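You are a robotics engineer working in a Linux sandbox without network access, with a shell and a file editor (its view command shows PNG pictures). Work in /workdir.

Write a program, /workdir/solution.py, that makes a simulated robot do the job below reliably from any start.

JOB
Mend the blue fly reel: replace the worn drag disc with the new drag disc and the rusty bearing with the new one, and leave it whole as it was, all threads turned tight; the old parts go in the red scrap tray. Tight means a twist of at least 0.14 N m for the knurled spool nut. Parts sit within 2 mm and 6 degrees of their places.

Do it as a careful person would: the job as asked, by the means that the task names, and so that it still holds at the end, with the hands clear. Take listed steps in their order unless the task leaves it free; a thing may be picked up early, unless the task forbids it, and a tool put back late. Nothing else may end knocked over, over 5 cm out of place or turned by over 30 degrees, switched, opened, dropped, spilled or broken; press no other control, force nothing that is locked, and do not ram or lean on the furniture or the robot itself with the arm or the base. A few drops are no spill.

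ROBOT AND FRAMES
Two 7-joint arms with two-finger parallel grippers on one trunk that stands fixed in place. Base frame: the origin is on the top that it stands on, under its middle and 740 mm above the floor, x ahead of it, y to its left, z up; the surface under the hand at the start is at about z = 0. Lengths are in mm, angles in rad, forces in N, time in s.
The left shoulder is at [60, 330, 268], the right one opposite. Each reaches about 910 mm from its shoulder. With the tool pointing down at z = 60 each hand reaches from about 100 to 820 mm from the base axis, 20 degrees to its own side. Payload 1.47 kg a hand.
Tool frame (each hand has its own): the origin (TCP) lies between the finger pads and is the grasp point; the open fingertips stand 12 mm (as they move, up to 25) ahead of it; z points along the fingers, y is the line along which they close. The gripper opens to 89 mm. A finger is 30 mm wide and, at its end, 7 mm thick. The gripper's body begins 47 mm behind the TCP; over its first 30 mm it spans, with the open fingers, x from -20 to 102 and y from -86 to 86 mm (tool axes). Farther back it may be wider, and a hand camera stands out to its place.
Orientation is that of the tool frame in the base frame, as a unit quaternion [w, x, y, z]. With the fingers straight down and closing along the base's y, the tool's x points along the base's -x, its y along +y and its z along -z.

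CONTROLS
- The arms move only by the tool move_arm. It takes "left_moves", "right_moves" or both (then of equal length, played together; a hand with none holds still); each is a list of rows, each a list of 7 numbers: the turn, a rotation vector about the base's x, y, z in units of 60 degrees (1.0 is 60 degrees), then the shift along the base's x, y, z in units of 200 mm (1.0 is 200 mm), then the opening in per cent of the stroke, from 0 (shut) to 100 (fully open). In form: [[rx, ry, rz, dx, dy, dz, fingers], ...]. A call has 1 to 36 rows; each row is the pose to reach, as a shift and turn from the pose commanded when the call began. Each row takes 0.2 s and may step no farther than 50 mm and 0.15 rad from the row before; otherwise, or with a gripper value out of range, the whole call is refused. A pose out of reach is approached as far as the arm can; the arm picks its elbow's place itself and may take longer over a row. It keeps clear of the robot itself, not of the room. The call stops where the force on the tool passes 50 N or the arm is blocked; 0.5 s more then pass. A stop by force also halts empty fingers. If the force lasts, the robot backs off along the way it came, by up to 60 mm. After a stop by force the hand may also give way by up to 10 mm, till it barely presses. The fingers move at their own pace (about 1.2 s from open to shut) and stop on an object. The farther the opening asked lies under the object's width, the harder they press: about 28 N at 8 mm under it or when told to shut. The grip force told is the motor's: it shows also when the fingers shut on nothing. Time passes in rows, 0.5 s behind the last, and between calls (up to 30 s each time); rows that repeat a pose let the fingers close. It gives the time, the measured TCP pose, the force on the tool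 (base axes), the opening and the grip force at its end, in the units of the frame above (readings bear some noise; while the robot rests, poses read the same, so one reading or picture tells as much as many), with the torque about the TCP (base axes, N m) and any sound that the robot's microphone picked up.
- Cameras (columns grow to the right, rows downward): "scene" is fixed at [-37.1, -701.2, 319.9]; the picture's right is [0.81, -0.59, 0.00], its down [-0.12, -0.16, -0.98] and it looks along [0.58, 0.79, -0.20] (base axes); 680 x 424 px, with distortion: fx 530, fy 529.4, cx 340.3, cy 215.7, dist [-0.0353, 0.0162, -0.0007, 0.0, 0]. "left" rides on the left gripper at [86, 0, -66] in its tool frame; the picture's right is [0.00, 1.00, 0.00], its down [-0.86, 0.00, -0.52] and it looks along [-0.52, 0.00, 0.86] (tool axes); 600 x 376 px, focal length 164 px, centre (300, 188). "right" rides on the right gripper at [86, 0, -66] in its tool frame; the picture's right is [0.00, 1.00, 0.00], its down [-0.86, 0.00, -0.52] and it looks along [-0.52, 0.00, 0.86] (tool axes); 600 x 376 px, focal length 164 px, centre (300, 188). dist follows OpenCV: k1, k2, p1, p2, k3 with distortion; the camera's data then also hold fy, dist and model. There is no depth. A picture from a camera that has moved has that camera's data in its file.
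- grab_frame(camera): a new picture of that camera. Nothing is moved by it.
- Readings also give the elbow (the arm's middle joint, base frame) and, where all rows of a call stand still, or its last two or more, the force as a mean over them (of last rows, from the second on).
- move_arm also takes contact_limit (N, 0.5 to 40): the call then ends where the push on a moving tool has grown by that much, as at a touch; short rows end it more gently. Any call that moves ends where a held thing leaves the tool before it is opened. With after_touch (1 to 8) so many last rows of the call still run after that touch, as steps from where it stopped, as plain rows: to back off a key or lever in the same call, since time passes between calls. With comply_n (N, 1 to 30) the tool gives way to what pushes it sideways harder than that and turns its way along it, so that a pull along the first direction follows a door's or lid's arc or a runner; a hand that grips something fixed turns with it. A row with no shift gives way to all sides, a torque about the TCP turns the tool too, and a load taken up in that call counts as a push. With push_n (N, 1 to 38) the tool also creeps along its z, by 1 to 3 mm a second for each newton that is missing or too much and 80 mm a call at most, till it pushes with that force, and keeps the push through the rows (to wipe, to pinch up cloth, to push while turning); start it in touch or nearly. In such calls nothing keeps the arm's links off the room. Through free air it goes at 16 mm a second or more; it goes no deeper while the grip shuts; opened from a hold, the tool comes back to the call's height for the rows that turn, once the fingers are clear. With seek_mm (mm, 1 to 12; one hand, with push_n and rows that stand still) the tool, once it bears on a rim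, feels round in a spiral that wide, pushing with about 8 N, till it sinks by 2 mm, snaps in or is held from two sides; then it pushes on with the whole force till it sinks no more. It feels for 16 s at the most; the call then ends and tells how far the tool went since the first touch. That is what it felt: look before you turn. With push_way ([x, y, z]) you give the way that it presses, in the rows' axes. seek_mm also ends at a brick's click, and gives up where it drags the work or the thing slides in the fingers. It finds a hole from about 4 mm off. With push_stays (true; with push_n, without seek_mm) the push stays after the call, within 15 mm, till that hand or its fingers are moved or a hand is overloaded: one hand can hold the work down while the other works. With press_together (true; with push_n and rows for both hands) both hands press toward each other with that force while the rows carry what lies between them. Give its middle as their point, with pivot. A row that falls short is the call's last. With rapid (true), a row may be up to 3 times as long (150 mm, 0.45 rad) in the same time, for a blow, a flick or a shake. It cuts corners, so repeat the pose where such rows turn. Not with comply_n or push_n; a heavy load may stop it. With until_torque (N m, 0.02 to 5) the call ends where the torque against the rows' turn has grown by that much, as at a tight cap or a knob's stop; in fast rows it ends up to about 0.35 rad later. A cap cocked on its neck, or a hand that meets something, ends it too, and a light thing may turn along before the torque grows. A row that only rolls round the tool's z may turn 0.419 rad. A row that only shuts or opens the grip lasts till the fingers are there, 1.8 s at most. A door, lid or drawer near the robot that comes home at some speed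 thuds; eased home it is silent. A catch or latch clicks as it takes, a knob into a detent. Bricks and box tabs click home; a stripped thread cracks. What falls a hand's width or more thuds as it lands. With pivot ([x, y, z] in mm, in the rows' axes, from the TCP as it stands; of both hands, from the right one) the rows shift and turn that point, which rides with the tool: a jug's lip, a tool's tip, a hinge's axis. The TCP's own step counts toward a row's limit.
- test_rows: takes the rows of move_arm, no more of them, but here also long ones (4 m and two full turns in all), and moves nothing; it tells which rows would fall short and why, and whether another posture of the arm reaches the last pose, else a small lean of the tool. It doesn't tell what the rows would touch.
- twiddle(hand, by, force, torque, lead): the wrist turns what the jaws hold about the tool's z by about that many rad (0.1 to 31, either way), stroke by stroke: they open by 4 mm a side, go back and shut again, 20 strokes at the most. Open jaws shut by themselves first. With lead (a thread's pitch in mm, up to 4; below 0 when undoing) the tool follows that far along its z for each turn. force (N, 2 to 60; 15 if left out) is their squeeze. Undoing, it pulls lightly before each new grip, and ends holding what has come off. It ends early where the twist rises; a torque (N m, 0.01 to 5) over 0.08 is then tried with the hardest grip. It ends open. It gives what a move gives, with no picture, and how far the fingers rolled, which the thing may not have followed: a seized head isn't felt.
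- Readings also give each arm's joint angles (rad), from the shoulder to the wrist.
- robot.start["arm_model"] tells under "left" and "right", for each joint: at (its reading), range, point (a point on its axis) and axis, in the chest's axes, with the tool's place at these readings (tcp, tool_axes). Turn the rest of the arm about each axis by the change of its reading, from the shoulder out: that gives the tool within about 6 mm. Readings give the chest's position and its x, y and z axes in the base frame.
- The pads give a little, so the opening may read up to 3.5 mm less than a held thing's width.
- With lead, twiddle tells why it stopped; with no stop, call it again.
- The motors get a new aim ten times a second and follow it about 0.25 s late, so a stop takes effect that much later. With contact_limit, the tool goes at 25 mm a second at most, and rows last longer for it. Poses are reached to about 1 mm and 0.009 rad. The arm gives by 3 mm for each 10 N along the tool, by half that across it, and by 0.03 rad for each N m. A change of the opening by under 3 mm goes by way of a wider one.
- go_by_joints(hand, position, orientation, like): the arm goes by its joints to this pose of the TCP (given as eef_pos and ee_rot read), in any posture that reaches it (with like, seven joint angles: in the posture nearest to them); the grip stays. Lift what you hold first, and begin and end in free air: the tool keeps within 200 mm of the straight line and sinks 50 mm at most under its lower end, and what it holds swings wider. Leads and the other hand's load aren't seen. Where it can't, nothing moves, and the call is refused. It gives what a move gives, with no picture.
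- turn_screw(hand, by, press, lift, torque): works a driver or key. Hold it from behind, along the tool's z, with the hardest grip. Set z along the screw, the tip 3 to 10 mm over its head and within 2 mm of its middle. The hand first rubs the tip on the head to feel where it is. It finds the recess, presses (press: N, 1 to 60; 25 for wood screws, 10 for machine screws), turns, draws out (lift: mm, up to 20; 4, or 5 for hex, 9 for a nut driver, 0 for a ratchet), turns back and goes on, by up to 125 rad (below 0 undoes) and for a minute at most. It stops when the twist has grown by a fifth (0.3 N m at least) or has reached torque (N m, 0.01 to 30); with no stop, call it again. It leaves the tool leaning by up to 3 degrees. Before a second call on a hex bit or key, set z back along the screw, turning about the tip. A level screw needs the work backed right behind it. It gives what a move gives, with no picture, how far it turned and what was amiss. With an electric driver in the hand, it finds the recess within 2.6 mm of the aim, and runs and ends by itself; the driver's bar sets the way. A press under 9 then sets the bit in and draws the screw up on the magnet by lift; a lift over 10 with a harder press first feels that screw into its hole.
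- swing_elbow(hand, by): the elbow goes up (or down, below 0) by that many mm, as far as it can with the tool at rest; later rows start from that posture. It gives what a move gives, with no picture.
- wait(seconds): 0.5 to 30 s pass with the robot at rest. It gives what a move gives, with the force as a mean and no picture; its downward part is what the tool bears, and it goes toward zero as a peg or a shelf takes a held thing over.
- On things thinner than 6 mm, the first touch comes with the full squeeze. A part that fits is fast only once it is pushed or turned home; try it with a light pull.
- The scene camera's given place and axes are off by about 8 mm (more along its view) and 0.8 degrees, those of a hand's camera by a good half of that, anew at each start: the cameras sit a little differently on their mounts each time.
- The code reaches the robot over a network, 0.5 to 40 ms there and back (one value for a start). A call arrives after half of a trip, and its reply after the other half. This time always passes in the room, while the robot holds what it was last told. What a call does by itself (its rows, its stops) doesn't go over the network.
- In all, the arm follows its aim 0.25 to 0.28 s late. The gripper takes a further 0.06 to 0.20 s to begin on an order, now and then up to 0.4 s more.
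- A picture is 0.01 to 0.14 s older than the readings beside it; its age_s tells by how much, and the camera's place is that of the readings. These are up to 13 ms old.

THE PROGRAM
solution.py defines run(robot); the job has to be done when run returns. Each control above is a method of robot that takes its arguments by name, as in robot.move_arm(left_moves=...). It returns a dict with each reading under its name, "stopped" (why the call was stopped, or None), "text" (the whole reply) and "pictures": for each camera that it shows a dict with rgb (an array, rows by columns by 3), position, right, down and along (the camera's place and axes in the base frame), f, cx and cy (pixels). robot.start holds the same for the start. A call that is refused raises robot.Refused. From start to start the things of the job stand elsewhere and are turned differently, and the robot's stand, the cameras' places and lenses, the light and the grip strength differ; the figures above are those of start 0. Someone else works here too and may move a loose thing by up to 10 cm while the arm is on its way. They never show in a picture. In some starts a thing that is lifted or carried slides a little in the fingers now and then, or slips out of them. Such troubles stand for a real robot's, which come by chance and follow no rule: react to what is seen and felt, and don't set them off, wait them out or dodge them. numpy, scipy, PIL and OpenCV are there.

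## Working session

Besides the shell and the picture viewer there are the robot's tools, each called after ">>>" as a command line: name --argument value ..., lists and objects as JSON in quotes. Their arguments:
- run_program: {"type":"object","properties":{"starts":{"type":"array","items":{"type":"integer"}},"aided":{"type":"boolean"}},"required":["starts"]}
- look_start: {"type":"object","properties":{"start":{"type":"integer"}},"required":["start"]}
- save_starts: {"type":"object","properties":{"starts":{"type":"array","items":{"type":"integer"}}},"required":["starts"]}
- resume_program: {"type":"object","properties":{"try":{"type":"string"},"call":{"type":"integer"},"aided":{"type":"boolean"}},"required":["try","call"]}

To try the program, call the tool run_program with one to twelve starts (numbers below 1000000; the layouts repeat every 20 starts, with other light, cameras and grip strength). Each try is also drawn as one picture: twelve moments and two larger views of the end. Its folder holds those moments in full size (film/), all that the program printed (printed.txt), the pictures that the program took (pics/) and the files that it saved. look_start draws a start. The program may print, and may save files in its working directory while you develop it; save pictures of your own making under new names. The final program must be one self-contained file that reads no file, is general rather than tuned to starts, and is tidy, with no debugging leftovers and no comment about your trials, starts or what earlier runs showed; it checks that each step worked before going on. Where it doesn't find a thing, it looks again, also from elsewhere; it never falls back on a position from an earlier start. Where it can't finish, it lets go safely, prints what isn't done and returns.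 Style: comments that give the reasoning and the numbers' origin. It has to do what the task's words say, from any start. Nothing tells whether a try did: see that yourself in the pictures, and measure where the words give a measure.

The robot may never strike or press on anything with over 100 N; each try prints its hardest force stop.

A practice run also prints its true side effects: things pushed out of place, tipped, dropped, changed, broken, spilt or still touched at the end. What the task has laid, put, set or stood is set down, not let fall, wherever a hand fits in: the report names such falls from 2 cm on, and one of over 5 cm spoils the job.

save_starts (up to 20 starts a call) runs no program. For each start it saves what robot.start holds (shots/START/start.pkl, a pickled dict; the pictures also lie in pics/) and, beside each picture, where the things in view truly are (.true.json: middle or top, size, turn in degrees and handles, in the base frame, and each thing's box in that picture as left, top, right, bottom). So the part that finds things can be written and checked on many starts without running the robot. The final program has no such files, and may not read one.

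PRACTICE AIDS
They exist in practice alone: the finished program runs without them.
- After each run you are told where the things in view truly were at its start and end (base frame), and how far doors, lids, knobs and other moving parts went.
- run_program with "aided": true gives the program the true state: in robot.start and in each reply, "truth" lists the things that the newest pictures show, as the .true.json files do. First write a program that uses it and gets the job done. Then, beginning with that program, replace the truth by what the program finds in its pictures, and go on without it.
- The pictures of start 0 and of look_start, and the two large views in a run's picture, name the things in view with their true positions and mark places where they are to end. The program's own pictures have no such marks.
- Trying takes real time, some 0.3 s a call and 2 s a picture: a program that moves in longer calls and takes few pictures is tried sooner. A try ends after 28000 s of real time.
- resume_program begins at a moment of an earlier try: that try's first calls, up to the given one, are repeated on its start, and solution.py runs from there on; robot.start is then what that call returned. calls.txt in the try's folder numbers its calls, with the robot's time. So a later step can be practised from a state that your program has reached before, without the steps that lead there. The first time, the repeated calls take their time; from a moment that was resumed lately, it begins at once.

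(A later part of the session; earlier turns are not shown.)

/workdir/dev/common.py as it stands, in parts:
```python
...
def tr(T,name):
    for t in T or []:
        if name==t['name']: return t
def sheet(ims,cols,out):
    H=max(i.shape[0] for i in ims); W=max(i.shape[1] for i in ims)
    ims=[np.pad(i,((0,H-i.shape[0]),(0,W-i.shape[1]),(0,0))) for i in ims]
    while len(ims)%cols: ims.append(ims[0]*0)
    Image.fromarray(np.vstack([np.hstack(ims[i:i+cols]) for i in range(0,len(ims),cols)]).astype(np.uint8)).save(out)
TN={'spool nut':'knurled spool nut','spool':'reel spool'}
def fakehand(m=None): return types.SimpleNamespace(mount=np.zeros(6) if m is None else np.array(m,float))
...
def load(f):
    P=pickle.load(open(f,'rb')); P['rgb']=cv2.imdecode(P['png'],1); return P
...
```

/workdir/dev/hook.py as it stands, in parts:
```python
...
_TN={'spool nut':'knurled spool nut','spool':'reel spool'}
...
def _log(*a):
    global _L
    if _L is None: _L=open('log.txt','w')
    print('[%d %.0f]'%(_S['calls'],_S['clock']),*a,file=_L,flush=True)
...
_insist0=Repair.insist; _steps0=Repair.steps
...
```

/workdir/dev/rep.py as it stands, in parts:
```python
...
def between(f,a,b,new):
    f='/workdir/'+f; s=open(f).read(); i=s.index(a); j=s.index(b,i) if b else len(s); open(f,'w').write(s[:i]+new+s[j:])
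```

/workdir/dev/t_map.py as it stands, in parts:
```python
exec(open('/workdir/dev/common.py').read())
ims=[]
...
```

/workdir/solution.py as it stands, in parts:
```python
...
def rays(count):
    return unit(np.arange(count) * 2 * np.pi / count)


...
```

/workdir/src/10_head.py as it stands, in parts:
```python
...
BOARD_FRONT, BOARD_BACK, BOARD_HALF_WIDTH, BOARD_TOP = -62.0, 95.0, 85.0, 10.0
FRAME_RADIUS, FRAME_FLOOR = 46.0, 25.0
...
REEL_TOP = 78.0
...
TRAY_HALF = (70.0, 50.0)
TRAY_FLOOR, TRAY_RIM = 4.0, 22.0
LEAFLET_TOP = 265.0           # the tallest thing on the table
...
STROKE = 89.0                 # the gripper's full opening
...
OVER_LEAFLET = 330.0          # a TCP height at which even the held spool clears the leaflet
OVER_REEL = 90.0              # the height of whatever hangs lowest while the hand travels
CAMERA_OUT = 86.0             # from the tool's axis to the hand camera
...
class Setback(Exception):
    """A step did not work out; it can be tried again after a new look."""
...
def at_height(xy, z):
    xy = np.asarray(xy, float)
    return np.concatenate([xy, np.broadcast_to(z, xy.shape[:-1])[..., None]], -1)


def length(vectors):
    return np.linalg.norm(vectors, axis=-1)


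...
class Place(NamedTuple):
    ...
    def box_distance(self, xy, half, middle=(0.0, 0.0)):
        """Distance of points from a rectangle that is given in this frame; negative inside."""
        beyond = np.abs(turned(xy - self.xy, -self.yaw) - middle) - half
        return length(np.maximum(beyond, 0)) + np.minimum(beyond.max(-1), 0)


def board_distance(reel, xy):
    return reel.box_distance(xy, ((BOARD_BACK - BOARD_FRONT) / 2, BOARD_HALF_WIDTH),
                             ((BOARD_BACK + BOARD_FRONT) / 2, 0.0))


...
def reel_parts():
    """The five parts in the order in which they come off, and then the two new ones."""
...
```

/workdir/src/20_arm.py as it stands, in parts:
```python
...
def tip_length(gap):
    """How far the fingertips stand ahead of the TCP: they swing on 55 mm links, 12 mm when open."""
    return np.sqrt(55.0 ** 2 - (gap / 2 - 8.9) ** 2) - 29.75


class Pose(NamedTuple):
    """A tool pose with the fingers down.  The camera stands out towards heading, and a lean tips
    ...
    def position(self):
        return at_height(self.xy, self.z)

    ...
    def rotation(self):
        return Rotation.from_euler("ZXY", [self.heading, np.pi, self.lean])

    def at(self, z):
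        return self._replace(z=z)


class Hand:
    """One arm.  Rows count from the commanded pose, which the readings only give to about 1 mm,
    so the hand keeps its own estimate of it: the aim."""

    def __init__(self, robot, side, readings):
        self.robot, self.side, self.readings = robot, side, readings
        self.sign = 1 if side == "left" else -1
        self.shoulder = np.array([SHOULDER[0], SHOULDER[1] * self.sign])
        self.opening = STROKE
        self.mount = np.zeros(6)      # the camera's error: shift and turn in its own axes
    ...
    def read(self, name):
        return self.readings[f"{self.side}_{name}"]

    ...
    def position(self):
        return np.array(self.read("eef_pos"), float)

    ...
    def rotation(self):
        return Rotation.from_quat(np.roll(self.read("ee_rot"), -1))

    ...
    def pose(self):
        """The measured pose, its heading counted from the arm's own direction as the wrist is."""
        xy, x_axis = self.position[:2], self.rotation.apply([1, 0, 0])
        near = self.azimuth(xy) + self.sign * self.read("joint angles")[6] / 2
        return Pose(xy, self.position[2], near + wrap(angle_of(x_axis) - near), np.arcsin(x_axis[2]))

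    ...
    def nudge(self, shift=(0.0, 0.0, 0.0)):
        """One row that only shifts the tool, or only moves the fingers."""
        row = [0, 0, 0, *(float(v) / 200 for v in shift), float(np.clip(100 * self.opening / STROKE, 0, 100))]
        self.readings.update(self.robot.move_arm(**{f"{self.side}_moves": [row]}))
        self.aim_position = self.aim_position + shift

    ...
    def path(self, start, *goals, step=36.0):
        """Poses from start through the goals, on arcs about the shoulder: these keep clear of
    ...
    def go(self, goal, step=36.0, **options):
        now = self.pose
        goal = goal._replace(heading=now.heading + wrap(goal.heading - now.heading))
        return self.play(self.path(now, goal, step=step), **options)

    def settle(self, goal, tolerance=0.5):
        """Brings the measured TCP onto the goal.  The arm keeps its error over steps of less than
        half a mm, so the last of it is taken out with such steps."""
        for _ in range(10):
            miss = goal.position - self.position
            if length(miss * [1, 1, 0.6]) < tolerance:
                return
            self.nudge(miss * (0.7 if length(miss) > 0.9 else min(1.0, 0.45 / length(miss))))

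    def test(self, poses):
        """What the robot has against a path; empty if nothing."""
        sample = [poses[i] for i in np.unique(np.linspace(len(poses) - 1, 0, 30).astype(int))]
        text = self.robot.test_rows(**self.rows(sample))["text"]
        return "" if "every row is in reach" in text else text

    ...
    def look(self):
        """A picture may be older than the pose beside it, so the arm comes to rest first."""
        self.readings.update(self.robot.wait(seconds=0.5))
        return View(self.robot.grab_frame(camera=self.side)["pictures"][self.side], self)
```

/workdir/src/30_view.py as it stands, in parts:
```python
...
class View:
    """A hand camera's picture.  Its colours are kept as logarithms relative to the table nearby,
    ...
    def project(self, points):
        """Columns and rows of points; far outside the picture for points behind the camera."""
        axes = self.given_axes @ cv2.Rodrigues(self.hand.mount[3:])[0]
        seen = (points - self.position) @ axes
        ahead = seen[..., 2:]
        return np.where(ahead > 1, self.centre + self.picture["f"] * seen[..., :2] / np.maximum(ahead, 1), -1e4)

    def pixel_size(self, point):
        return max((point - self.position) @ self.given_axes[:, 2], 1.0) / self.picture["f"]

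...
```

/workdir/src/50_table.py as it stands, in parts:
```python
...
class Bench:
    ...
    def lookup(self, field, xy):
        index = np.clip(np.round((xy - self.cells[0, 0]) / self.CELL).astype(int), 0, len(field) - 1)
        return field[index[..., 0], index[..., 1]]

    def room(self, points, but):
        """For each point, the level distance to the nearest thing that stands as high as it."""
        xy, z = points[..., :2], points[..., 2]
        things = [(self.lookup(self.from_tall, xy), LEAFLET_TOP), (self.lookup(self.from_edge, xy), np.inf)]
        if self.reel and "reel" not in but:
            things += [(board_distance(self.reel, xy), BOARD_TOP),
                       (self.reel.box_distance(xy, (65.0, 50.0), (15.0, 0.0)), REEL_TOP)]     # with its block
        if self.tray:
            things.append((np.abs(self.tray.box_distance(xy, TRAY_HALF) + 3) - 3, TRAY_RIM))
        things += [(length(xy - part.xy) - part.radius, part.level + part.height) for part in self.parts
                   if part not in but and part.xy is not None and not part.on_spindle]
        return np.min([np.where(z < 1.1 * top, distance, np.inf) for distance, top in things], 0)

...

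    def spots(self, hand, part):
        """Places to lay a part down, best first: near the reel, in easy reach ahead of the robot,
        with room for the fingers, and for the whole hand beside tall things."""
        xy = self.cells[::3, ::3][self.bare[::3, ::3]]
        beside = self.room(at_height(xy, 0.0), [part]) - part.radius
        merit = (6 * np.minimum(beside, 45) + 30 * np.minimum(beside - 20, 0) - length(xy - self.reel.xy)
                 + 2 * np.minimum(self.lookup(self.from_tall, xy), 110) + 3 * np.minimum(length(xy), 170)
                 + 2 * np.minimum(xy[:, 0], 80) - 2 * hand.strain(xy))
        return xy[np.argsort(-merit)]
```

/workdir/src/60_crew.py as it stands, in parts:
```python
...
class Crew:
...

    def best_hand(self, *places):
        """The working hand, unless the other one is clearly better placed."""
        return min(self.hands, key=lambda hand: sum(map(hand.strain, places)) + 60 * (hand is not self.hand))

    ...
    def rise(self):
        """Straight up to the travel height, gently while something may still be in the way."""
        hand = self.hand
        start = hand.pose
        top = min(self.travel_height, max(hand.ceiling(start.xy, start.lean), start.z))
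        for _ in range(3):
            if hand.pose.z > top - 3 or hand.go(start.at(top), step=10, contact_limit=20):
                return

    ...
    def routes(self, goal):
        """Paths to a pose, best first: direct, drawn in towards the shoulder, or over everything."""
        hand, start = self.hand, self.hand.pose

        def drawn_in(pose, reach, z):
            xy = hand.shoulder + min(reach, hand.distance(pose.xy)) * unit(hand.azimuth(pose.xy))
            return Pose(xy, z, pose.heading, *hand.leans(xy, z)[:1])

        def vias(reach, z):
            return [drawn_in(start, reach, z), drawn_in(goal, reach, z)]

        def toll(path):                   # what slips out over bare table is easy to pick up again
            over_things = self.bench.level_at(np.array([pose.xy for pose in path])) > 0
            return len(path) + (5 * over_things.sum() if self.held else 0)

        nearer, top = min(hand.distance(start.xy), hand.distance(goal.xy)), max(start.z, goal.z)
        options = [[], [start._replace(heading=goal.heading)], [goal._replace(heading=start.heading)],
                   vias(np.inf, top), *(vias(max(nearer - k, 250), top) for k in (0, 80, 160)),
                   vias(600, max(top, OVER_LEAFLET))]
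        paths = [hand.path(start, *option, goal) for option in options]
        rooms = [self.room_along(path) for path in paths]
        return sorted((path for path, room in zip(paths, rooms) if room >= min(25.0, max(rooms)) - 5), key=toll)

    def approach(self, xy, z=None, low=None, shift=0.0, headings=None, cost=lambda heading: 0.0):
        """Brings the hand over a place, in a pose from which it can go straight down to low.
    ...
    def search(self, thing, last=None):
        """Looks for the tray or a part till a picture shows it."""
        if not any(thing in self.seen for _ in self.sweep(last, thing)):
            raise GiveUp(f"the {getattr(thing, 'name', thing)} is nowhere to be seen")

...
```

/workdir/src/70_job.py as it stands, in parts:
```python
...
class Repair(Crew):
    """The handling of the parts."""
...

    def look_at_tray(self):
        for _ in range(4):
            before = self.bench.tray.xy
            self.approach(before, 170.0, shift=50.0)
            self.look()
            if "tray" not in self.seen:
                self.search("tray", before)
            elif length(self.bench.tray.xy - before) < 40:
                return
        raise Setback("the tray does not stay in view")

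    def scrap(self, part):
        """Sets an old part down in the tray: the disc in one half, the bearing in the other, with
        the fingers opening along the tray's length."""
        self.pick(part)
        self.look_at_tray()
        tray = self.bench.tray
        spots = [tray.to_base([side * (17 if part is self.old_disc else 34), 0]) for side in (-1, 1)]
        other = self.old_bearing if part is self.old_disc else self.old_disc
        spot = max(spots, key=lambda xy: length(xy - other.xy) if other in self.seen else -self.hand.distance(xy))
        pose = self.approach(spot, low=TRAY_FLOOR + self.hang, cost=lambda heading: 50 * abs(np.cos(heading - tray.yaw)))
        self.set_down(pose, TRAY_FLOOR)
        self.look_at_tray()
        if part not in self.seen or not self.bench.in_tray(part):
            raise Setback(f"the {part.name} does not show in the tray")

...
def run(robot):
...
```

```bash
cd /workdir; mkdir -p dev/old; cp -r src dev/old/src_017; cat > /tmp/e.py <<'EOF'
import sys; sys.path.insert(0,'/workdir/dev')
from rep import *
between('src/20_arm.py','    def settle','    def test','''    def settle(self, goal, tolerance=0.5):
        """Brings the measured TCP onto the goal.  The arm moves in steps of about 1 mm, so if it
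        does not hit the tolerance soon, twice that will do."""
        for allowed in np.linspace(tolerance, 2 * tolerance, 7):
            miss = goal.position - self.position
            if length(miss * [1, 1, 0.6]) < allowed:
                return
            self.nudge(0.6 * miss)

''')
rep('src/10_head.py','OVER_REEL = 90.0              # the height of whatever hangs lowest while the hand travels',
 'OVER_REEL = 87.0              # the height of whatever hangs lowest while the hand crosses the reel\nCLEARANCE = 12.0              # under a part that is carried: the arm strays by up to half of that')
between('src/50_table.py','    def room(self','    def spots','''    def things(self, xy, but):
        """For each thing on the table, its level distance from the places and its height."""
        things = [(self.lookup(self.from_tall, xy), LEAFLET_TOP), (self.lookup(self.from_edge, xy), np.inf)]
        if self.reel and "reel" not in but:
            things += [(board_distance(self.reel, xy), BOARD_TOP),
                       (self.reel.box_distance(xy, (65.0, 50.0), (15.0, 0.0)), REEL_TOP)]     # with its block
        if self.tray:
            things.append((np.abs(self.tray.box_distance(xy, TRAY_HALF) + 3) - 3, TRAY_RIM))
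        return things + [(length(xy - part.xy) - part.radius, part.level + part.height) for part in self.parts
                         if part not in but and part.xy is not None and not part.on_spindle]

    def room(self, points, but):
        """For each point, the level distance to the nearest thing that stands as high as it."""
        return np.min([np.where(points[..., 2] < 1.1 * top, distance, np.inf)
                       for distance, top in self.things(points[..., :2], but)], 0)

    def headroom(self, points, but):
        """How far the points could sink together before one met a thing under it or close by."""
        tops = np.max([np.where(distance < 12, top, 0.0) for distance, top in self.things(points[..., :2], but)], 0)
        return (points[..., 2] - tops).min()

    def room_for_hand(self, pose, gap, held):
        """The least room round the hand, leaving aside what it is reaching for."""
        under = [part for part in self.parts if part.xy is not None and length(part.xy - pose.xy) < 2]
        under += ["reel"] if self.reel and length(pose.xy - self.reel.xy) < FRAME_RADIUS else []
        return min(self.room(hand_outline(pose, gap), [held, *under]).min(), 100.0)

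''')
rep('src/50_table.py','''        beside = self.room(at_height(xy, 0.0), [part]) - part.radius
''','''        beside = self.room(at_height(xy, 0.0), [part]) - part.radius
        for later in self.parts:          # a much larger part that is still to come has first choice
            if later.on_spindle and later.radius > 2 * part.radius:
                beside = np.minimum(beside, length(xy - self.spots(hand, later)[0]) - later.radius - part.radius)
''')
rep('src/20_arm.py','''class Hand:
''','''def hand_outline(pose, gap):
    """Points on the fingers, their links, the gripper's body and the camera."""
    tip, half = tip_length(gap), gap / 2
    side = [(x, y, z) for y, z in ((half, tip), (half + 7, tip), (half + 20, tip - 30), (half + 42, -30))
            for x in (-15, 0, 15)] + [(-35, 50, -47), (60, 25, -47), (105, 25, -47)]
    return pose.position + pose.rotation.apply(np.vstack([side, np.array(side) * [1, -1, 1]]))


class Hand:
''')
rep('src/60_crew.py','''    def best_hand(''','''    def least_height(self, pose):
        """A part is carried just clear of what is under it, so that it stays upright if it falls."""
        if not self.held:
            return self.travel_height
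        rim = at_height(pose.xy + self.held.radius * rays(16), pose.z - self.hang)
        spare = self.bench.headroom(np.vstack([rim, hand_outline(pose, self.hand.gap)]), [self.held])
        return min(pose.z - spare + CLEARANCE, self.travel_height)

    def best_hand(''')
rep('src/60_crew.py','''        """Straight up to the travel height, gently while something may still be in the way."""''','''        """Straight up till the hand can travel, gently while something may still be in the way."""''')
rep('src/60_crew.py','top = min(self.travel_height, max(','top = min(self.least_height(start), max(')
rep('src/60_crew.py','''        hand, start = self.hand, self.hand.pose

''','''        hand, start = self.hand, self.hand.pose
        if self.held:
            start = start.at(max(start.z, self.travel_height))

''')
rep('src/60_crew.py','''        return sorted((path for path, room in zip(paths, rooms) if room >= min(25.0, max(rooms)) - 5), key=toll)
''','''        paths = sorted((path for path, room in zip(paths, rooms) if room >= min(25.0, max(rooms)) - 5), key=toll)
        return (self.lowered(start, path) for path in paths) if self.held else paths

    def lowered(self, start, path):
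        """A path at half the pace, and as low as a held part may go."""
        poses = [start, *self.hand.path(start, *path, step=19)]
        heights = [pose.z if pose.z > self.travel_height + 5 else self.least_height(pose) for pose in poses]
        return self.hand.path(self.hand.pose, *map(Pose.at, poses, ndimage.maximum_filter1d(heights, 3)), step=20)
''')
between('src/70_job.py','    def look_at_tray','    def scrap','''    def look_at_tray(self):
        for _ in range(4):
            tray = self.bench.tray
            self.approach(tray.xy, shift=30.0, cost=lambda heading: 50 * abs(np.cos(heading - tray.yaw)))
            self.look()
            if "tray" not in self.seen:
                self.search("tray", tray.xy)
            elif length(self.bench.tray.xy - tray.xy) < 30:
                return
        raise Setback("the tray does not stay in view")

''')
EOF
python /tmp/e.py; cat > dev/inject.py <<'EOF'
# ---- dev: drops things on purpose
import random as _rnd
_INJ={'first':_rnd.choice(_FIRST),'step':-1,'left':0,'target':None}
_call0=Hand.call
def _call(self,control,**kw):
    rp=_S['rep']; key=self.side+'_moves'
    if control=='move_arm' and rp.held and _INJ['left']>0 and 'push_n' not in kw and _tb.extract_stack()[-3].name=='travel':
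        rows=kw[key]; pos=self.aim_position+200*np.array(rows)[:,3:6]
        d=length(pos[:,:2]-rp.bench.reel.xy); T=_INJ['target']
        ok=[i for i in range(len(rows)) if abs(d[i]-T)<11 and pos[i,2]-rp.hang>50]
        if ok:
            _INJ['left']-=1; _INJ['target']=_rnd.uniform(*_RANGE); i=ok[0]
            rows=[list(r) for r in rows[:i+1]]
            _call0(self,control,**{key:rows})
            _call0(self,control,**{key:[[0]*6+[100*(self.gap+8)/STROKE]]}); self.robot.wait(seconds=1.0)
            rep=dict(_call0(self,control,**{key:[[0]*6+[100*self.opening/STROKE]]})); rep['stopped']='dropped'
            self.look(); t=_S['truth'].get(_TN.get(rp.held.name,rp.held.name))
            _log('DROP',rp.held.name,'at d=%.0f'%d[i],t and ('-> d=%.0f'%length(t['centre'][:2]-rp.bench.reel.xy),t['centre'],t['foot_top_z'],'tilt',t['tilt']))
            return rep
    return _call0(self,control,**kw)
Hand.call=_call
_insist1=Repair.insist
def _insist(self,step,part):
    _INJ['step']+=1
    _INJ['left']=_PER if _INJ['step']>=_INJ['first'] else 0; _INJ['target']=_rnd.uniform(*_RANGE)
    return _insist1(self,step,part)
Repair.insist=_insist
EOF
python - <<'EOF'
import sys; sys.path.insert(0,'/workdir/dev')
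from rep import *
# save a state at each recover too
between('dev/hook.py','def _insist(self,step,part):','Repair.insist=_insist','''def _dump(self,lost=None):
    _pk.dump(dict(step=_S['step'],calls=_S['calls'],lost=lost,
        parts=[dict(p.__dict__) for p in self.bench.parts] and [{k:v for k,v in p.__dict__.items() if k in ('on_spindle','xy','level','yaw')} for p in self.bench.parts],
        reel=tuple(self.bench.reel),tray=tuple(self.bench.tray),bare=np.packbits(self.bench.bare),mounts=[h.mount for h in self.hands],side=self.hand.side,handle=self.handle,nut=self.nut_threaded),open('%s%04d.pkl'%('lost' if lost else 'state',_S['calls']),'wb'))
_recover0=Repair.recover
def _recover(self,part):
    if not self.held: _dump(self,part.name)
    return _recover0(self,part)
Repair.recover=_recover
def _insist(self,step,part):
    _log('STEP',part.name,'cpu %.0f'%_time.process_time())
    _S['step']=[i for i,(_,s,p) in enumerate(_steps0(self)) if s==step and p is part][0]; _dump(self)
    return _insist0(self,step,part)
''')
EOF
dev/build.sh; (echo '_FIRST=[0,1,2,3,4,5,5,6,6,7,7,8,9]; _PER=2; _RANGE=(5,100)'; cat dev/inject.py) >> solution.py
```

```text
1402 solution.py
```

>>> run_program --starts '[40,42,44,45,48,50,51,52,53,54,56,57]' --aided true

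```text
start 40: the program ran to its end; ended at 714 s after 480 calls; force stops 0; side effects: none; picture: runs/019_start40/film.png
truly, at the start (base frame, mm): new drag disc middle [364.0, -241.0, 5.0], turned -158.0 degrees; new bearing middle [354.0, 125.0, 4.0], turned -43.0 degrees; reel spool middle [348.0, 0.0, 52.0], turned -90.0 degrees; knurled spool nut middle [348.0, 0.0, 72.0], turned -90.0 degrees; red scrap tray top [448.0, 300.0, 4.0], turned -93.0 degrees; reel leaflet middle [598.0, -26.0, 133.0], turned -80.0 degrees; scrap tray middle [448.0, 300.0, 11.0], turned -93.0 degrees
truly, at the end (base frame, mm): new drag disc middle [348.0, 1.0, 30.0], turned -180.0 degrees; clutch plate middle [295.0, -129.0, 6.0], turned 32.0 degrees; new bearing middle [354.0, 125.0, 4.0], turned -43.0 degrees; reel spool middle [184.0, 0.0, 24.0], turned -90.0 degrees; knurled spool nut middle [351.0, -150.0, 6.0], turned -16.0 degrees; worn drag disc middle [447.0, 283.0, 9.0], turned -75.0 degrees; rusty bearing middle [452.0, 333.0, 8.0], turned -76.0 degrees; red scrap tray top [448.0, 300.0, 4.0], turned -93.0 degrees
Trying again: the clutch plate has left the fingers.
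Trying again: the clutch plate does not stay in view.
Trying again: the clutch plate does not stay in view.
Trying again: the clutch plate does not stay in view.
Trying again: the fingers met something on their way down.
Trying again: the clutch plate does not stay in view.
Trying again: the fingers met something on their way down.
Stopped: no attempt with the clutch plate worked. Not done: fit the clutch plate, fit the new bearing, fit the spool, tighten the spool nut, turn back the spool.

start 42: the program ran to its end; ended at 1011 s after 625 calls; force stops 0; side effects: none; picture: runs/019_start42/film.png
truly, at the start (base frame, mm): new drag disc middle [197.0, -309.0, 5.0], turned -26.0 degrees; new bearing middle [12.0, -176.0, 4.0], turned -146.0 degrees; reel spool middle [198.0, -100.0, 52.0], turned -90.0 degrees; knurled spool nut middle [198.0, -100.0, 72.0], turned -90.0 degrees; red scrap tray top [298.0, 200.0, 4.0], turned -93.0 degrees; reel leaflet middle [479.0, -121.0, 133.0], turned -93.0 degrees; reel oil bottle middle [528.0, -620.0, 48.0], turned -90.0 degrees; scrap tray middle [298.0, 200.0, 11.0], turned -93.0 degrees; reel cleaner bottle middle [548.0, -710.0, 70.0], turned -90.0 degrees
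truly, at the end (base frame, mm): new drag disc middle [198.0, -100.0, 30.0], turned -90.0 degrees; clutch plate middle [198.0, -100.0, 40.0], turned -90.0 degrees; new bearing middle [198.0, -100.0, 49.0], turned 168.0 degrees; reel spool middle [219.0, 57.0, 17.0], turned 116.0 degrees; knurled spool nut middle [152.0, 29.0, 6.0], turned -74.0 degrees; worn drag disc middle [298.0, 183.0, 9.0], turned -90.0 degrees; rusty bearing middle [300.0, 234.0, 8.0], turned 0.0 degrees; red scrap tray top [298.0, 200.0, 4.0], turned -93.0 degrees
Trying again: the spool has left the fingers.
Trying again: the spool does not stay in view.
Trying again: the spool does not stay in view.
Trying again: the spool does not stay in view.
Trying again: the spool does not stay in view.
Trying again: the spool does not stay in view.
Trying again: the spool does not stay in view.
Stopped: no attempt with the spool worked. Not done: fit the spool, tighten the spool nut, turn back the spool.

start 44: the program ran to its end; ended at 454 s after 194 calls; force stops 0; side effects: none; picture: runs/019_start44/film.png
truly, at the start (base frame, mm): new drag disc middle [309.0, -347.0, 5.0], turned 78.0 degrees; new bearing middle [229.0, -182.0, 4.0], turned 145.0 degrees; reel spool middle [298.0, 0.0, 52.0], turned -90.0 degrees; knurled spool nut middle [298.0, 0.0, 72.0], turned -90.0 degrees; red scrap tray top [398.0, 300.0, 4.0], turned -93.0 degrees; reel leaflet middle [551.0, -153.0, 133.0], turned -90.0 degrees; scrap tray middle [398.0, 300.0, 11.0], turned -93.0 degrees
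truly, at the end (base frame, mm): new drag disc middle [309.0, -347.0, 5.0], turned 78.0 degrees; clutch plate middle [351.0, 165.0, 6.0], turned -90.0 degrees; new bearing middle [229.0, -182.0, 4.0], turned 145.0 degrees; reel spool middle [354.0, -181.0, 24.0], turned -90.0 degrees; knurled spool nut middle [169.0, 0.0, 6.0], turned -121.0 degrees; worn drag disc middle [288.0, 13.0, 50.0], turned -139.0 degrees; rusty bearing middle [403.0, 333.0, 8.0], turned -75.0 degrees; red scrap tray top [398.0, 300.0, 4.0], turned -93.0 degrees
Trying again: the worn drag disc has left the fingers.
Stopped: the worn drag disc is nowhere to be seen. Not done: scrap the worn drag disc, fit the new drag disc, fit the clutch plate, fit the new bearing, fit the spool, tighten the spool nut, turn back the spool.

start 45: the program ran to its end; ended at 649 s after 307 calls; force stops 0; side effects: none; picture: runs/019_start45/film.png
truly, at the start (base frame, mm): new drag disc middle [158.0, -33.0, 5.0], turned -132.0 degrees; new bearing middle [283.0, -166.0, 4.0], turned 69.0 degrees; reel spool middle [298.0, 0.0, 52.0], turned -90.0 degrees; knurled spool nut middle [298.0, 0.0, 72.0], turned -90.0 degrees; red scrap tray top [398.0, 300.0, 4.0], turned -93.0 degrees; reel leaflet middle [524.0, -162.0, 133.0], turned -97.0 degrees; scrap tray middle [398.0, 300.0, 11.0], turned -93.0 degrees
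truly, at the end (base frame, mm): new drag disc middle [298.0, 0.0, 30.0], turned -90.0 degrees; clutch plate middle [298.0, 0.0, 40.0], turned -90.0 degrees; new bearing middle [296.0, -99.0, 4.0], turned 65.0 degrees; reel spool middle [275.0, 181.0, 24.0], turned -90.0 degrees; knurled spool nut middle [171.0, 60.0, 6.0], turned -45.0 degrees; worn drag disc middle [398.0, 283.0, 9.0], turned -82.0 degrees; rusty bearing middle [400.0, 334.0, 8.0], turned -75.0 degrees; red scrap tray top [398.0, 300.0, 4.0], turned -93.0 degrees
Trying again: the new bearing has left the fingers.
Trying again: the new bearing has left the fingers.
Trying again: the fingers met something on their way down.
Trying again: the fingers met something on their way down.
Trying again: the fingers met something on their way down.
Trying again: the fingers met something on their way down.
Trying again: the fingers met something on their way down.
Stopped: no attempt with the new bearing worked. Not done: fit the new bearing, fit the spool, tighten the spool nut, turn back the spool.

start 48: the program ran to its end; ended at 539 s after 282 calls; force stops 0; side effects: none; picture: runs/019_start48/film.png
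truly, at the start (base frame, mm): new drag disc middle [322.0, -434.0, 5.0], turned -130.0 degrees; new bearing middle [317.0, -343.0, 4.0], turned 56.0 degrees; reel spool middle [248.0, -100.0, 52.0], turned -90.0 degrees; knurled spool nut middle [248.0, -100.0, 72.0], turned -90.0 degrees; red scrap tray top [348.0, 200.0, 4.0], turned -93.0 degrees; reel oil bottle middle [578.0, -620.0, 48.0], turned -90.0 degrees; reel leaflet middle [510.0, -114.0, 133.0], turned -90.0 degrees; reel cleaner bottle middle [598.0, -710.0, 70.0], turned -90.0 degrees; scrap tray middle [348.0, 200.0, 11.0], turned -93.0 degrees
truly, at the end (base frame, mm): new drag disc middle [322.0, -434.0, 5.0], turned -130.0 degrees; clutch plate middle [264.0, -232.0, 6.0], turned -150.0 degrees; new bearing middle [317.0, -343.0, 4.0], turned 56.0 degrees; reel spool middle [257.0, 94.0, 17.0], turned 84.0 degrees; knurled spool nut middle [140.0, -76.0, 6.0], turned 150.0 degrees; worn drag disc middle [240.0, -87.0, 50.0], turned -162.0 degrees; rusty bearing middle [363.0, 249.0, 8.0], turned 166.0 degrees; red scrap tray top [359.0, 215.0, 4.0], turned -95.0 degrees
Trying again: the spool nut has left the fingers.
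Trying again: the spool nut has left the fingers.
Trying again: the spool has left the fingers.
Trying again: the rusty bearing has left the fingers.
Trying again: the fingers met something on their way down.
Trying again: the clutch plate has left the fingers.
Trying again: the worn drag disc has left the fingers.
Stopped: the worn drag disc is nowhere to be seen. Not done: scrap the worn drag disc, fit the new drag disc, fit the clutch plate, fit the new bearing, fit the spool, tighten the spool nut, turn back the spool.

start 50: the program ran to its end; ended at 944 s after 596 calls; force stops 0; side effects: none; picture: runs/019_start50/film.png
truly, at the start (base frame, mm): new drag disc middle [300.0, -187.0, 5.0], turned 27.0 degrees; new bearing middle [206.0, -178.0, 4.0], turned -122.0 degrees; reel spool middle [198.0, -50.0, 52.0], turned -90.0 degrees; knurled spool nut middle [198.0, -50.0, 72.0], turned -90.0 degrees; red scrap tray top [298.0, 250.0, 4.0], turned -93.0 degrees; reel leaflet middle [498.0, -160.0, 133.0], turned -93.0 degrees; scrap tray middle [298.0, 250.0, 11.0], turned -93.0 degrees
truly, at the end (base frame, mm): new drag disc middle [198.0, -50.0, 30.0], turned 0.0 degrees; clutch plate middle [191.0, -23.0, 43.0], turned -177.0 degrees; new bearing middle [206.0, -178.0, 4.0], turned -122.0 degrees; reel spool middle [440.0, 165.0, 24.0], turned -30.0 degrees; knurled spool nut middle [291.0, 90.0, 6.0], turned 0.0 degrees; worn drag disc middle [298.0, 267.0, 9.0], turned 75.0 degrees; rusty bearing middle [296.0, 216.0, 8.0], turned 75.0 degrees; red scrap tray top [298.0, 250.0, 4.0], turned -93.0 degrees; reel leaflet middle [498.0, -160.0, 133.0], turned -93.0 degrees
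Trying again: the clutch plate has left the fingers.
Trying again: the clutch plate has left the fingers.
Trying again: the clutch plate does not stay in view.
Trying again: the clutch plate does not stay in view.
Trying again: the clutch plate does not stay in view.
Trying again: the clutch plate does not stay in view.
Trying again: the clutch plate does not stay in view.
Stopped: no attempt with the clutch plate worked. Not done: fit the clutch plate, fit the new bearing, fit the spool, tighten the spool nut, turn back the spool.

start 51: the program ran to its end; ended at 510 s after 224 calls; force stops 0; side effects: none; picture: runs/019_start51/film.png
truly, at the start (base frame, mm): new drag disc middle [351.0, -136.0, 5.0], turned -100.0 degrees; new bearing middle [228.0, -153.0, 4.0], turned -62.0 degrees; reel spool middle [248.0, 50.0, 52.0], turned -90.0 degrees; knurled spool nut middle [248.0, 50.0, 72.0], turned -90.0 degrees; red scrap tray top [348.0, 350.0, 4.0], turned -93.0 degrees; scrap tray middle [348.0, 350.0, 11.0], turned -93.0 degrees; reel leaflet middle [531.0, 12.0, 133.0], turned -86.0 degrees
truly, at the end (base frame, mm): new drag disc middle [261.0, 24.0, 46.0], turned 156.0 degrees; clutch plate middle [259.0, -90.0, 6.0], turned -90.0 degrees; new bearing middle [228.0, -153.0, 4.0], turned -62.0 degrees; reel spool middle [395.0, -300.0, 24.0], turned -75.0 degrees; knurled spool nut middle [306.0, 194.0, 6.0], turned -17.0 degrees; worn drag disc middle [352.0, 366.0, 9.0], turned -75.0 degrees; rusty bearing middle [346.0, 315.0, 8.0], turned -78.0 degrees; red scrap tray top [348.0, 350.0, 4.0], turned -93.0 degrees
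Trying again: the new drag disc has left the fingers.
Stopped: the new drag disc is nowhere to be seen. Not done: fit the new drag disc, fit the clutch plate, fit the new bearing, fit the spool, tighten the spool nut, turn back the spool.

start 52: the program ran to its end; ended at 1324 s after 854 calls; force stops 0; side effects: none; picture: runs/019_start52/film.png
truly, at the start (base frame, mm): new drag disc middle [199.0, -222.0, 5.0], turned -25.0 degrees; new bearing middle [347.0, -189.0, 4.0], turned 65.0 degrees; reel spool middle [248.0, -50.0, 52.0], turned -90.0 degrees; knurled spool nut middle [248.0, -50.0, 72.0], turned -90.0 degrees; red scrap tray top [348.0, 250.0, 4.0], turned -93.0 degrees; reel leaflet middle [554.0, -131.0, 133.0], turned -91.0 degrees; scrap tray middle [348.0, 250.0, 11.0], turned -93.0 degrees; reel oil bottle middle [578.0, -570.0, 48.0], turned -90.0 degrees
truly, at the end (base frame, mm): new drag disc middle [199.0, -222.0, 5.0], turned -25.0 degrees; clutch plate middle [267.0, -28.0, 43.0], turned 13.0 degrees; new bearing middle [347.0, -189.0, 4.0], turned 65.0 degrees; reel spool middle [230.0, 120.0, 24.0], turned -89.0 degrees; knurled spool nut middle [351.0, 106.0, 6.0], turned -30.0 degrees; worn drag disc middle [248.0, -50.0, 30.0], turned -90.0 degrees; rusty bearing middle [353.0, 282.0, 8.0], turned 165.0 degrees; red scrap tray top [348.0, 250.0, 4.0], turned -93.0 degrees
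Trying again: the rusty bearing has left the fingers.
Trying again: the clutch plate has left the fingers.
Trying again: the clutch plate does not stay in view.
Trying again: the clutch plate does not stay in view.
Trying again: the clutch plate does not stay in view.
Trying again: the clutch plate does not stay in view.
Trying again: the clutch plate does not stay in view.
Trying again: the clutch plate does not stay in view.
Stopped: no attempt with the clutch plate worked. Not done: take off the clutch plate, scrap the worn drag disc, fit the new drag disc, fit the clutch plate, fit the new bearing, fit the spool, tighten the spool nut, turn back the spool.

start 53: the program ran to its end; ended at 609 s after 282 calls; force stops 0; side effects: none; picture: runs/019_start53/film.png
truly, at the start (base frame, mm): new drag disc middle [212.0, -322.0, 5.0], turned 73.0 degrees; new bearing middle [165.0, -64.0, 4.0], turned -71.0 degrees; reel spool middle [248.0, -150.0, 52.0], turned -90.0 degrees; knurled spool nut middle [248.0, -150.0, 72.0], turned -90.0 degrees; red scrap tray top [348.0, 150.0, 4.0], turned -93.0 degrees; reel leaflet middle [513.0, -190.0, 133.0], turned -80.0 degrees; scrap tray middle [348.0, 150.0, 11.0], turned -93.0 degrees; reel oil bottle middle [578.0, -670.0, 48.0], turned -90.0 degrees
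truly, at the end (base frame, mm): new drag disc middle [248.0, -150.0, 30.0], turned 90.0 degrees; clutch plate middle [248.0, -150.0, 40.0], turned -90.0 degrees; new bearing middle [217.0, -143.0, 35.0], turned -166.0 degrees; reel spool middle [200.0, 30.0, 24.0], turned -90.0 degrees; knurled spool nut middle [306.0, -15.0, 6.0], turned -15.0 degrees; worn drag disc middle [346.0, 134.0, 9.0], turned -120.0 degrees; rusty bearing middle [350.0, 184.0, 8.0], turned -179.0 degrees; red scrap tray top [348.0, 150.0, 4.0], turned -93.0 degrees; reel leaflet middle [513.0, -190.0, 133.0], turned -80.0 degrees
Trying again: the fingers did not close on the new bearing.
Trying again: the new bearing has left the fingers.
Stopped: the new bearing is nowhere to be seen. Not done: fit the new bearing, fit the spool, tighten the spool nut, turn back the spool.

start 54: the program ran to its end; ended at 460 s after 191 calls; force stops 0; side effects: none; picture: runs/019_start54/film.png
truly, at the start (base frame, mm): new drag disc middle [224.0, -193.0, 5.0], turned -60.0 degrees; new bearing middle [315.0, -126.0, 4.0], turned 175.0 degrees; reel spool middle [248.0, 0.0, 52.0], turned -90.0 degrees; knurled spool nut middle [248.0, 0.0, 72.0], turned -90.0 degrees; red scrap tray top [348.0, 300.0, 4.0], turned -93.0 degrees; reel leaflet middle [526.0, -29.0, 133.0], turned -96.0 degrees; scrap tray middle [348.0, 300.0, 11.0], turned -93.0 degrees
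truly, at the end (base frame, mm): new drag disc middle [224.0, -193.0, 5.0], turned -60.0 degrees; clutch plate middle [307.0, -208.0, 6.0], turned -135.0 degrees; new bearing middle [315.0, -126.0, 4.0], turned 175.0 degrees; reel spool middle [275.0, 164.0, 24.0], turned -90.0 degrees; knurled spool nut middle [140.0, 75.0, 6.0], turned -54.0 degrees; worn drag disc middle [227.0, 41.0, 57.0], turned -67.0 degrees; rusty bearing middle [349.0, 333.0, 8.0], turned -73.0 degrees; red scrap tray top [348.0, 300.0, 4.0], turned -93.0 degrees
Trying again: the worn drag disc has left the fingers.
Stopped: the worn drag disc is nowhere to be seen. Not done: scrap the worn drag disc, fit the new drag disc, fit the clutch plate, fit the new bearing, fit the spool, tighten the spool nut, turn back the spool.

start 56: the program ran to its end; ended at 1123 s after 544 calls; force stops 0; side effects: none; picture: runs/019_start56/film.png
truly, at the start (base frame, mm): new drag disc middle [259.0, -218.0, 5.0], turned 1.0 degrees; new bearing middle [447.0, -222.0, 4.0], turned 113.0 degrees; reel spool middle [298.0, -50.0, 52.0], turned -90.0 degrees; knurled spool nut middle [298.0, -50.0, 72.0], turned -90.0 degrees; red scrap tray top [398.0, 250.0, 4.0], turned -93.0 degrees; reel leaflet middle [606.0, -21.0, 133.0], turned -88.0 degrees; scrap tray middle [398.0, 250.0, 11.0], turned -93.0 degrees
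truly, at the end (base frame, mm): new drag disc middle [298.0, -50.0, 30.0], turned 0.0 degrees; clutch plate middle [298.0, -50.0, 40.0], turned -90.0 degrees; new bearing middle [298.0, -50.0, 49.0], turned 111.0 degrees; reel spool middle [298.0, -50.0, 52.0], turned -90.0 degrees; knurled spool nut middle [298.0, -50.0, 72.0], turned -20.0 degrees; worn drag disc middle [400.0, 233.0, 9.0], turned -45.0 degrees; rusty bearing middle [401.0, 283.0, 8.0], turned -75.0 degrees; red scrap tray top [398.0, 250.0, 4.0], turned -93.0 degrees
Trying again: the clutch plate does not stay in view.
Trying again: the clutch plate does not stay in view.
Trying again: the spool nut has left the fingers.
The reel is mended and the old parts are in the tray.

start 57: the program ran to its end; ended at 654 s after 327 calls; force stops 0; side effects: none; picture: runs/019_start57/film.png
truly, at the start (base frame, mm): new drag disc middle [197.0, -275.0, 5.0], turned 155.0 degrees; new bearing middle [304.0, -104.0, 4.0], turned -131.0 degrees; reel spool middle [298.0, 50.0, 52.0], turned -90.0 degrees; knurled spool nut middle [298.0, 50.0, 72.0], turned -90.0 degrees; red scrap tray top [398.0, 350.0, 4.0], turned -93.0 degrees; reel leaflet middle [570.0, 17.0, 133.0], turned -80.0 degrees; scrap tray middle [398.0, 350.0, 11.0], turned -93.0 degrees; reel oil bottle middle [628.0, -470.0, 48.0], turned -90.0 degrees
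truly, at the end (base frame, mm): reel spool middle [305.0, 50.0, 72.0], turned -88.0 degrees; knurled spool nut middle [305.0, 195.0, 6.0], turned -15.0 degrees; worn drag disc middle [400.0, 366.0, 9.0], turned -90.0 degrees; rusty bearing middle [397.0, 316.0, 8.0], turned -76.0 degrees; red scrap tray top [398.0, 350.0, 4.0], turned -93.0 degrees
Trying again: the spool has left the fingers.
Stopped: the spool is nowhere to be seen. Not done: fit the spool, tighten the spool nut, turn back the spool.
```

```bash
cd /workdir; grep DROP runs/019_*/log.txt | sed "s/runs.019_start//; s/.log.txt://; s/[(')]//g" | cut -c1-150; grep -h -m3 'unseen clutch' runs/019_start56/log.txt | cut -c1-250;  grep -h 'clutch plate \[' runs/019_start56/log.txt | sed 's/.*\(clutch plate \[[^|]*\).*/\1/' | uniq | head -20
```

```text
40[200 462] DROP clutch plate at d=70 -> d=140, [295.0, -129.0, 6.0], [0.0, 11.0], tilt, 180
42[282 718] DROP spool at d=31 -> d=158, [219.0, 57.0, 17.0], [-19.0, 54.0], tilt, 168
44[147 391] DROP worn drag disc at d=32 -> d=16, [288.0, 13.0, 50.0], [15.0, 85.0], tilt, 90
45[216 507] DROP new bearing at d=104 -> d=121, [288.0, -120.0, 4.0], [0.0, 7.0], tilt, 0
45[239 534] DROP new bearing at d=59 -> d=99, [296.0, -99.0, 4.0], [0.0, 7.0], tilt, 0
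48[65 262] DROP spool nut at d=35 -> d=34, [214.0, -95.0, 62.0], [57.0, 68.0], tilt, 0
48[88 284] DROP spool nut at d=34 -> d=34, [214.0, -96.0, 62.0], [57.0, 68.0], tilt, 0
48[126 334] DROP spool at d=51 -> d=195, [257.0, 94.0, 17.0], [-24.0, 59.0], tilt, 165
48[156 373] DROP rusty bearing at d=62 -> d=66, [226.0, -39.0, 16.0], [12.0, 19.0], tilt, 0
48[215 455] DROP clutch plate at d=50 -> d=132, [264.0, -232.0, 6.0], [0.0, 11.0], tilt, 0
48[236 478] DROP worn drag disc at d=32 -> d=16, [240.0, -87.0, 50.0], [18.0, 82.0], tilt, 90
50[223 539] DROP clutch plate at d=62 -> d=179, [143.0, 120.0, 6.0], [0.0, 11.0], tilt, 0
50[246 564] DROP clutch plate at d=18 -> d=28, [191.0, -23.0, 43.0], [27.0, 58.0], tilt, 158
51[179 444] DROP new drag disc at d=18 -> d=29, [261.0, 24.0, 46.0], [19.0, 72.0], tilt, 136
52[102 332] DROP rusty bearing at d=70 -> d=71, [216.0, 13.0, 16.0], [12.0, 19.0], tilt, 0
52[149 391] DROP clutch plate at d=1 -> d=29, [267.0, -28.0, 43.0], [25.0, 61.0], tilt, 157
53[249 570] DROP new bearing at d=35 -> d=31, [217.0, -143.0, 35.0], [23.0, 46.0], tilt, 141
56[496 915] DROP spool nut at d=34 -> d=33, [268.0, -37.0, 62.0], [57.0, 68.0], tilt, 0
57[247 548] DROP spool at d=17 -> d=6, [305.0, 50.0, 72.0], [29.0, 115.0], tilt, 25
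[180 459]    sees rusty bearing [400.0, 281.0, 4.0] e[-0.7, -2.3] | (unseen clutch plate [379.0, 104.0, 6.0] t0) | worn drag disc [400.0, 231.0, 4.0] e[-0.4, -1.7]
[184 465]    sees spool [259.0, 134.0, 0.0] e[0.3, -0.6] | (unseen clutch plate [379.0, 104.0, 6.0] t0) | worn drag disc [399.0, 232.0, 4.0] e[-0.7, -1.2] | new bearing [450.0, -226.0, 0.0] e[2.7, -4.2]
[194 479]    sees rusty bearing [400.0, 280.0, 4.0] e[-0.6, -3.0] | (unseen clutch plate [379.0, 104.0, 6.0] t0) | worn drag disc [400.0, 231.0, 4.0] e[-0.4, -2.2]
clutch plate [380.0, 103.0, 0.0] e[0.7, -0.5] 
clutch plate [380.0, 103.0, 0.0] e[0.5, -0.6] 
clutch plate [379.0, 104.0, 6.0] t0) 
clutch plate [380.0, 103.0]
clutch plate [379.0, 104.0, 6.0] t0) 
clutch plate [379.0, 102.0, 0.0] e[0.0, -1.6] 
clutch plate [379.0, 104.0, 6.0] t0) 
clutch plate [379.0, 102.0]
clutch plate [379.0, 104.0, 6.0] t0) 
clutch plate [379.0, 102.0, 0.0] e[-0.1, -1.7] 
clutch plate [379.0, 104.0, 6.0] t0) 
clutch plate [379.0, 102.0]
clutch plate [379.0, 104.0, 6.0] t0) 
clutch plate [379.0, 103.0, 0.0] e[-0.0, -1.3] 
clutch plate [379.0, 104.0, 6.0] t0) 
clutch plate [379.0, 103.0]
clutch plate [379.0, 104.0, 6.0] t0) 
clutch plate [379.0, 103.0, 0.0] e[0.1, -1.5] 
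clutch plate [379.0, 104.0, 6.0] t0) 
clutch plate [379.0, 103.0]
```

```bash
cd /workdir; cat dev/show.py; sed -n 13,60p dev/common.py
```

```text
# show.py out.png part:run.start/NNN ...
import sys; sys.argv,args=sys.argv[:1],sys.argv[1:]
__name__='x'; exec(open('/workdir/dev/t_data.py').read())
ims=[]
for a in args[1:]:
    n,r=a.split(':'); d,k=r.split('/'); P=load(f"/workdir/runs/{d.replace('.','_start')}/v{k}.pkl"); v=View(P,fakehand(P['mount'])); b=state(P)
    p=[p for p in b.parts if p.name.replace(' ','').startswith(n) and (n!='spool' or p.name=='spool')][0]; t=tr(P['truth'],TN.get(p.name,p.name))
    foot=np.array([*t['centre'][:2],t['foot_top_z'][0]]) if t else p.foot; g=fit_part(v,p,foot,4)
    ims.append(overlay(v,p,g,200,f"{r} {likeness(v,p,g):.2f}"))
sheet(ims,6,args[0])
TN={'spool nut':'knurled spool nut','spool':'reel spool'}
def fakehand(m=None): return types.SimpleNamespace(mount=np.zeros(6) if m is None else np.array(m,float))
def start_truth(i):
    T={}
    for c in ('scene','left','right'):
        for t in json.load(open(f'/workdir/shots/{i}/pics/000_{c}.true.json'))['things']: T[t['name']]=t
    return T
M0=[2.1,-2.1,-7,*np.radians([.45,-.46,-.39])]
def overlay(v,part,foot,size=300,label='',gain=1.5,extra=None):
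    c=v.project(foot+[0,0,part.face/2]); half=max(14,1.5*part.radius/v.pixel_size(foot)); sc=size/(2*half)
    M=np.array([[sc,0,size/2-sc*c[0]],[0,sc,size/2-sc*c[1]]])
    im=cv2.warpAffine(v.rgb,M,(size,size),flags=cv2.INTER_CUBIC); im=np.clip(255*(np.maximum(im,0)/max(np.percentile(im,99.5),1))**0.7,0,255).astype(np.uint8)
    for f,col in ((foot,(0,255,0)),(extra,(255,0,255))):
        if f is None: continue
        for r,z in [(part.radius,0),(part.radius,part.face)]+[(r,part.face) for r in part.rings]:
            for p in v.project(f+at_height(r*rays(24),z)):
                q=M@[*p,1]
                if abs(q).max()<1e4: cv2.circle(im,tuple(int(round(x)) for x in q),1,col,-1)
    cv2.putText(im,label,(3,14),0,0.45,(255,255,0),1)
    return im
def load(f):
    P=pickle.load(open(f,'rb')); P['rgb']=cv2.imdecode(P['png'],1); return P
def _shows(self, points): return bool((np.abs(self.project(points) - self.centre) < self.centre - 2).all())
View.shows=_shows
```

```bash
cd /workdir; cat > dev/crop.py <<'EOF'
# crop.py out.png run.start:part[:from[:n]] ... -> crops round the true place of a part, nearest views first
import sys; args=sys.argv[1:]
exec(open('/workdir/dev/common.py').read())
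ims=[]
for a in args[1:]:
    q=a.split(':'); d,n=q[:2]; k0=int(q[2]) if len(q)>2 else 0; N=int(q[3]) if len(q)>3 else 3
    fs=sorted(glob.glob(f"/workdir/runs/{d.replace('.','_start')}/v*.pkl"))[k0-1 if k0>0 else k0:]
    p=[p for p in reel_parts() if p.name.replace(' ','').startswith(n) and (n!='spool' or p.name=='spool')][0]; c=0
    for f in fs:
        P=load(f); t=tr(P['truth'],TN.get(p.name,p.name))
        if not t: continue
        v=View(P,fakehand(P['mount'])); m=np.array(t['centre'])
        if not v.shows(m): continue
        size=210; cc=v.project(m); half=max(20,max(2*p.radius,45)/v.pixel_size(m)); sc=size/(2*half)
        im=cv2.warpAffine(v.rgb,np.array([[sc,0,size/2-sc*cc[0]],[0,sc,size/2-sc*cc[1]]]),(size,size),flags=cv2.INTER_CUBIC)
        im=np.clip(255*(np.maximum(im,0)/max(np.percentile(im,99.5),1))**0.7,0,255).astype(np.uint8)
        cv2.putText(im,f"{d}/{f[-7:-4]} t{t['tilt']} z{v.position[2]:.0f}",(3,14),0,0.45,(255,255,0),1); ims.append(im); c+=1
        if c>=N: break
sheet(ims,6,args[0])
EOF
for r in 40 42 44 45 50 51 52 53 54 57; do echo -n "$r: "; grep -B1 DROP runs/019_start$r/log.txt | grep -o 'v[0-9][0-9][0-9]' | tail -1; done; grep -m1 -A8 'left the fing' runs/019_start54/log.txt | grep -o 'v[0-9][0-9][0-9]'; grep -B1 'unseen clutch' runs/019_start56/log.txt | grep 'hover' | head -3
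python dev/crop.py pics/drops.png 019.40:clutch:-3 019.42:spool:-3 019.44:worn:-13 019.45:newb:-3 019.50:clutch:-3 019.51:newd:-13 019.52:clutch:-3 019.53:newb:-13 019.54:worn:-12 019.57:spool:-13
```

```text
40: v018
42: v028
44: v011
45: v024
50: v021
51: v015
52: v014
53: v024
54: 57: v024
v011
[180 459] PIC v017 hover 
[194 479] PIC v020 hover 
[208 498] PIC v023 hover 
```

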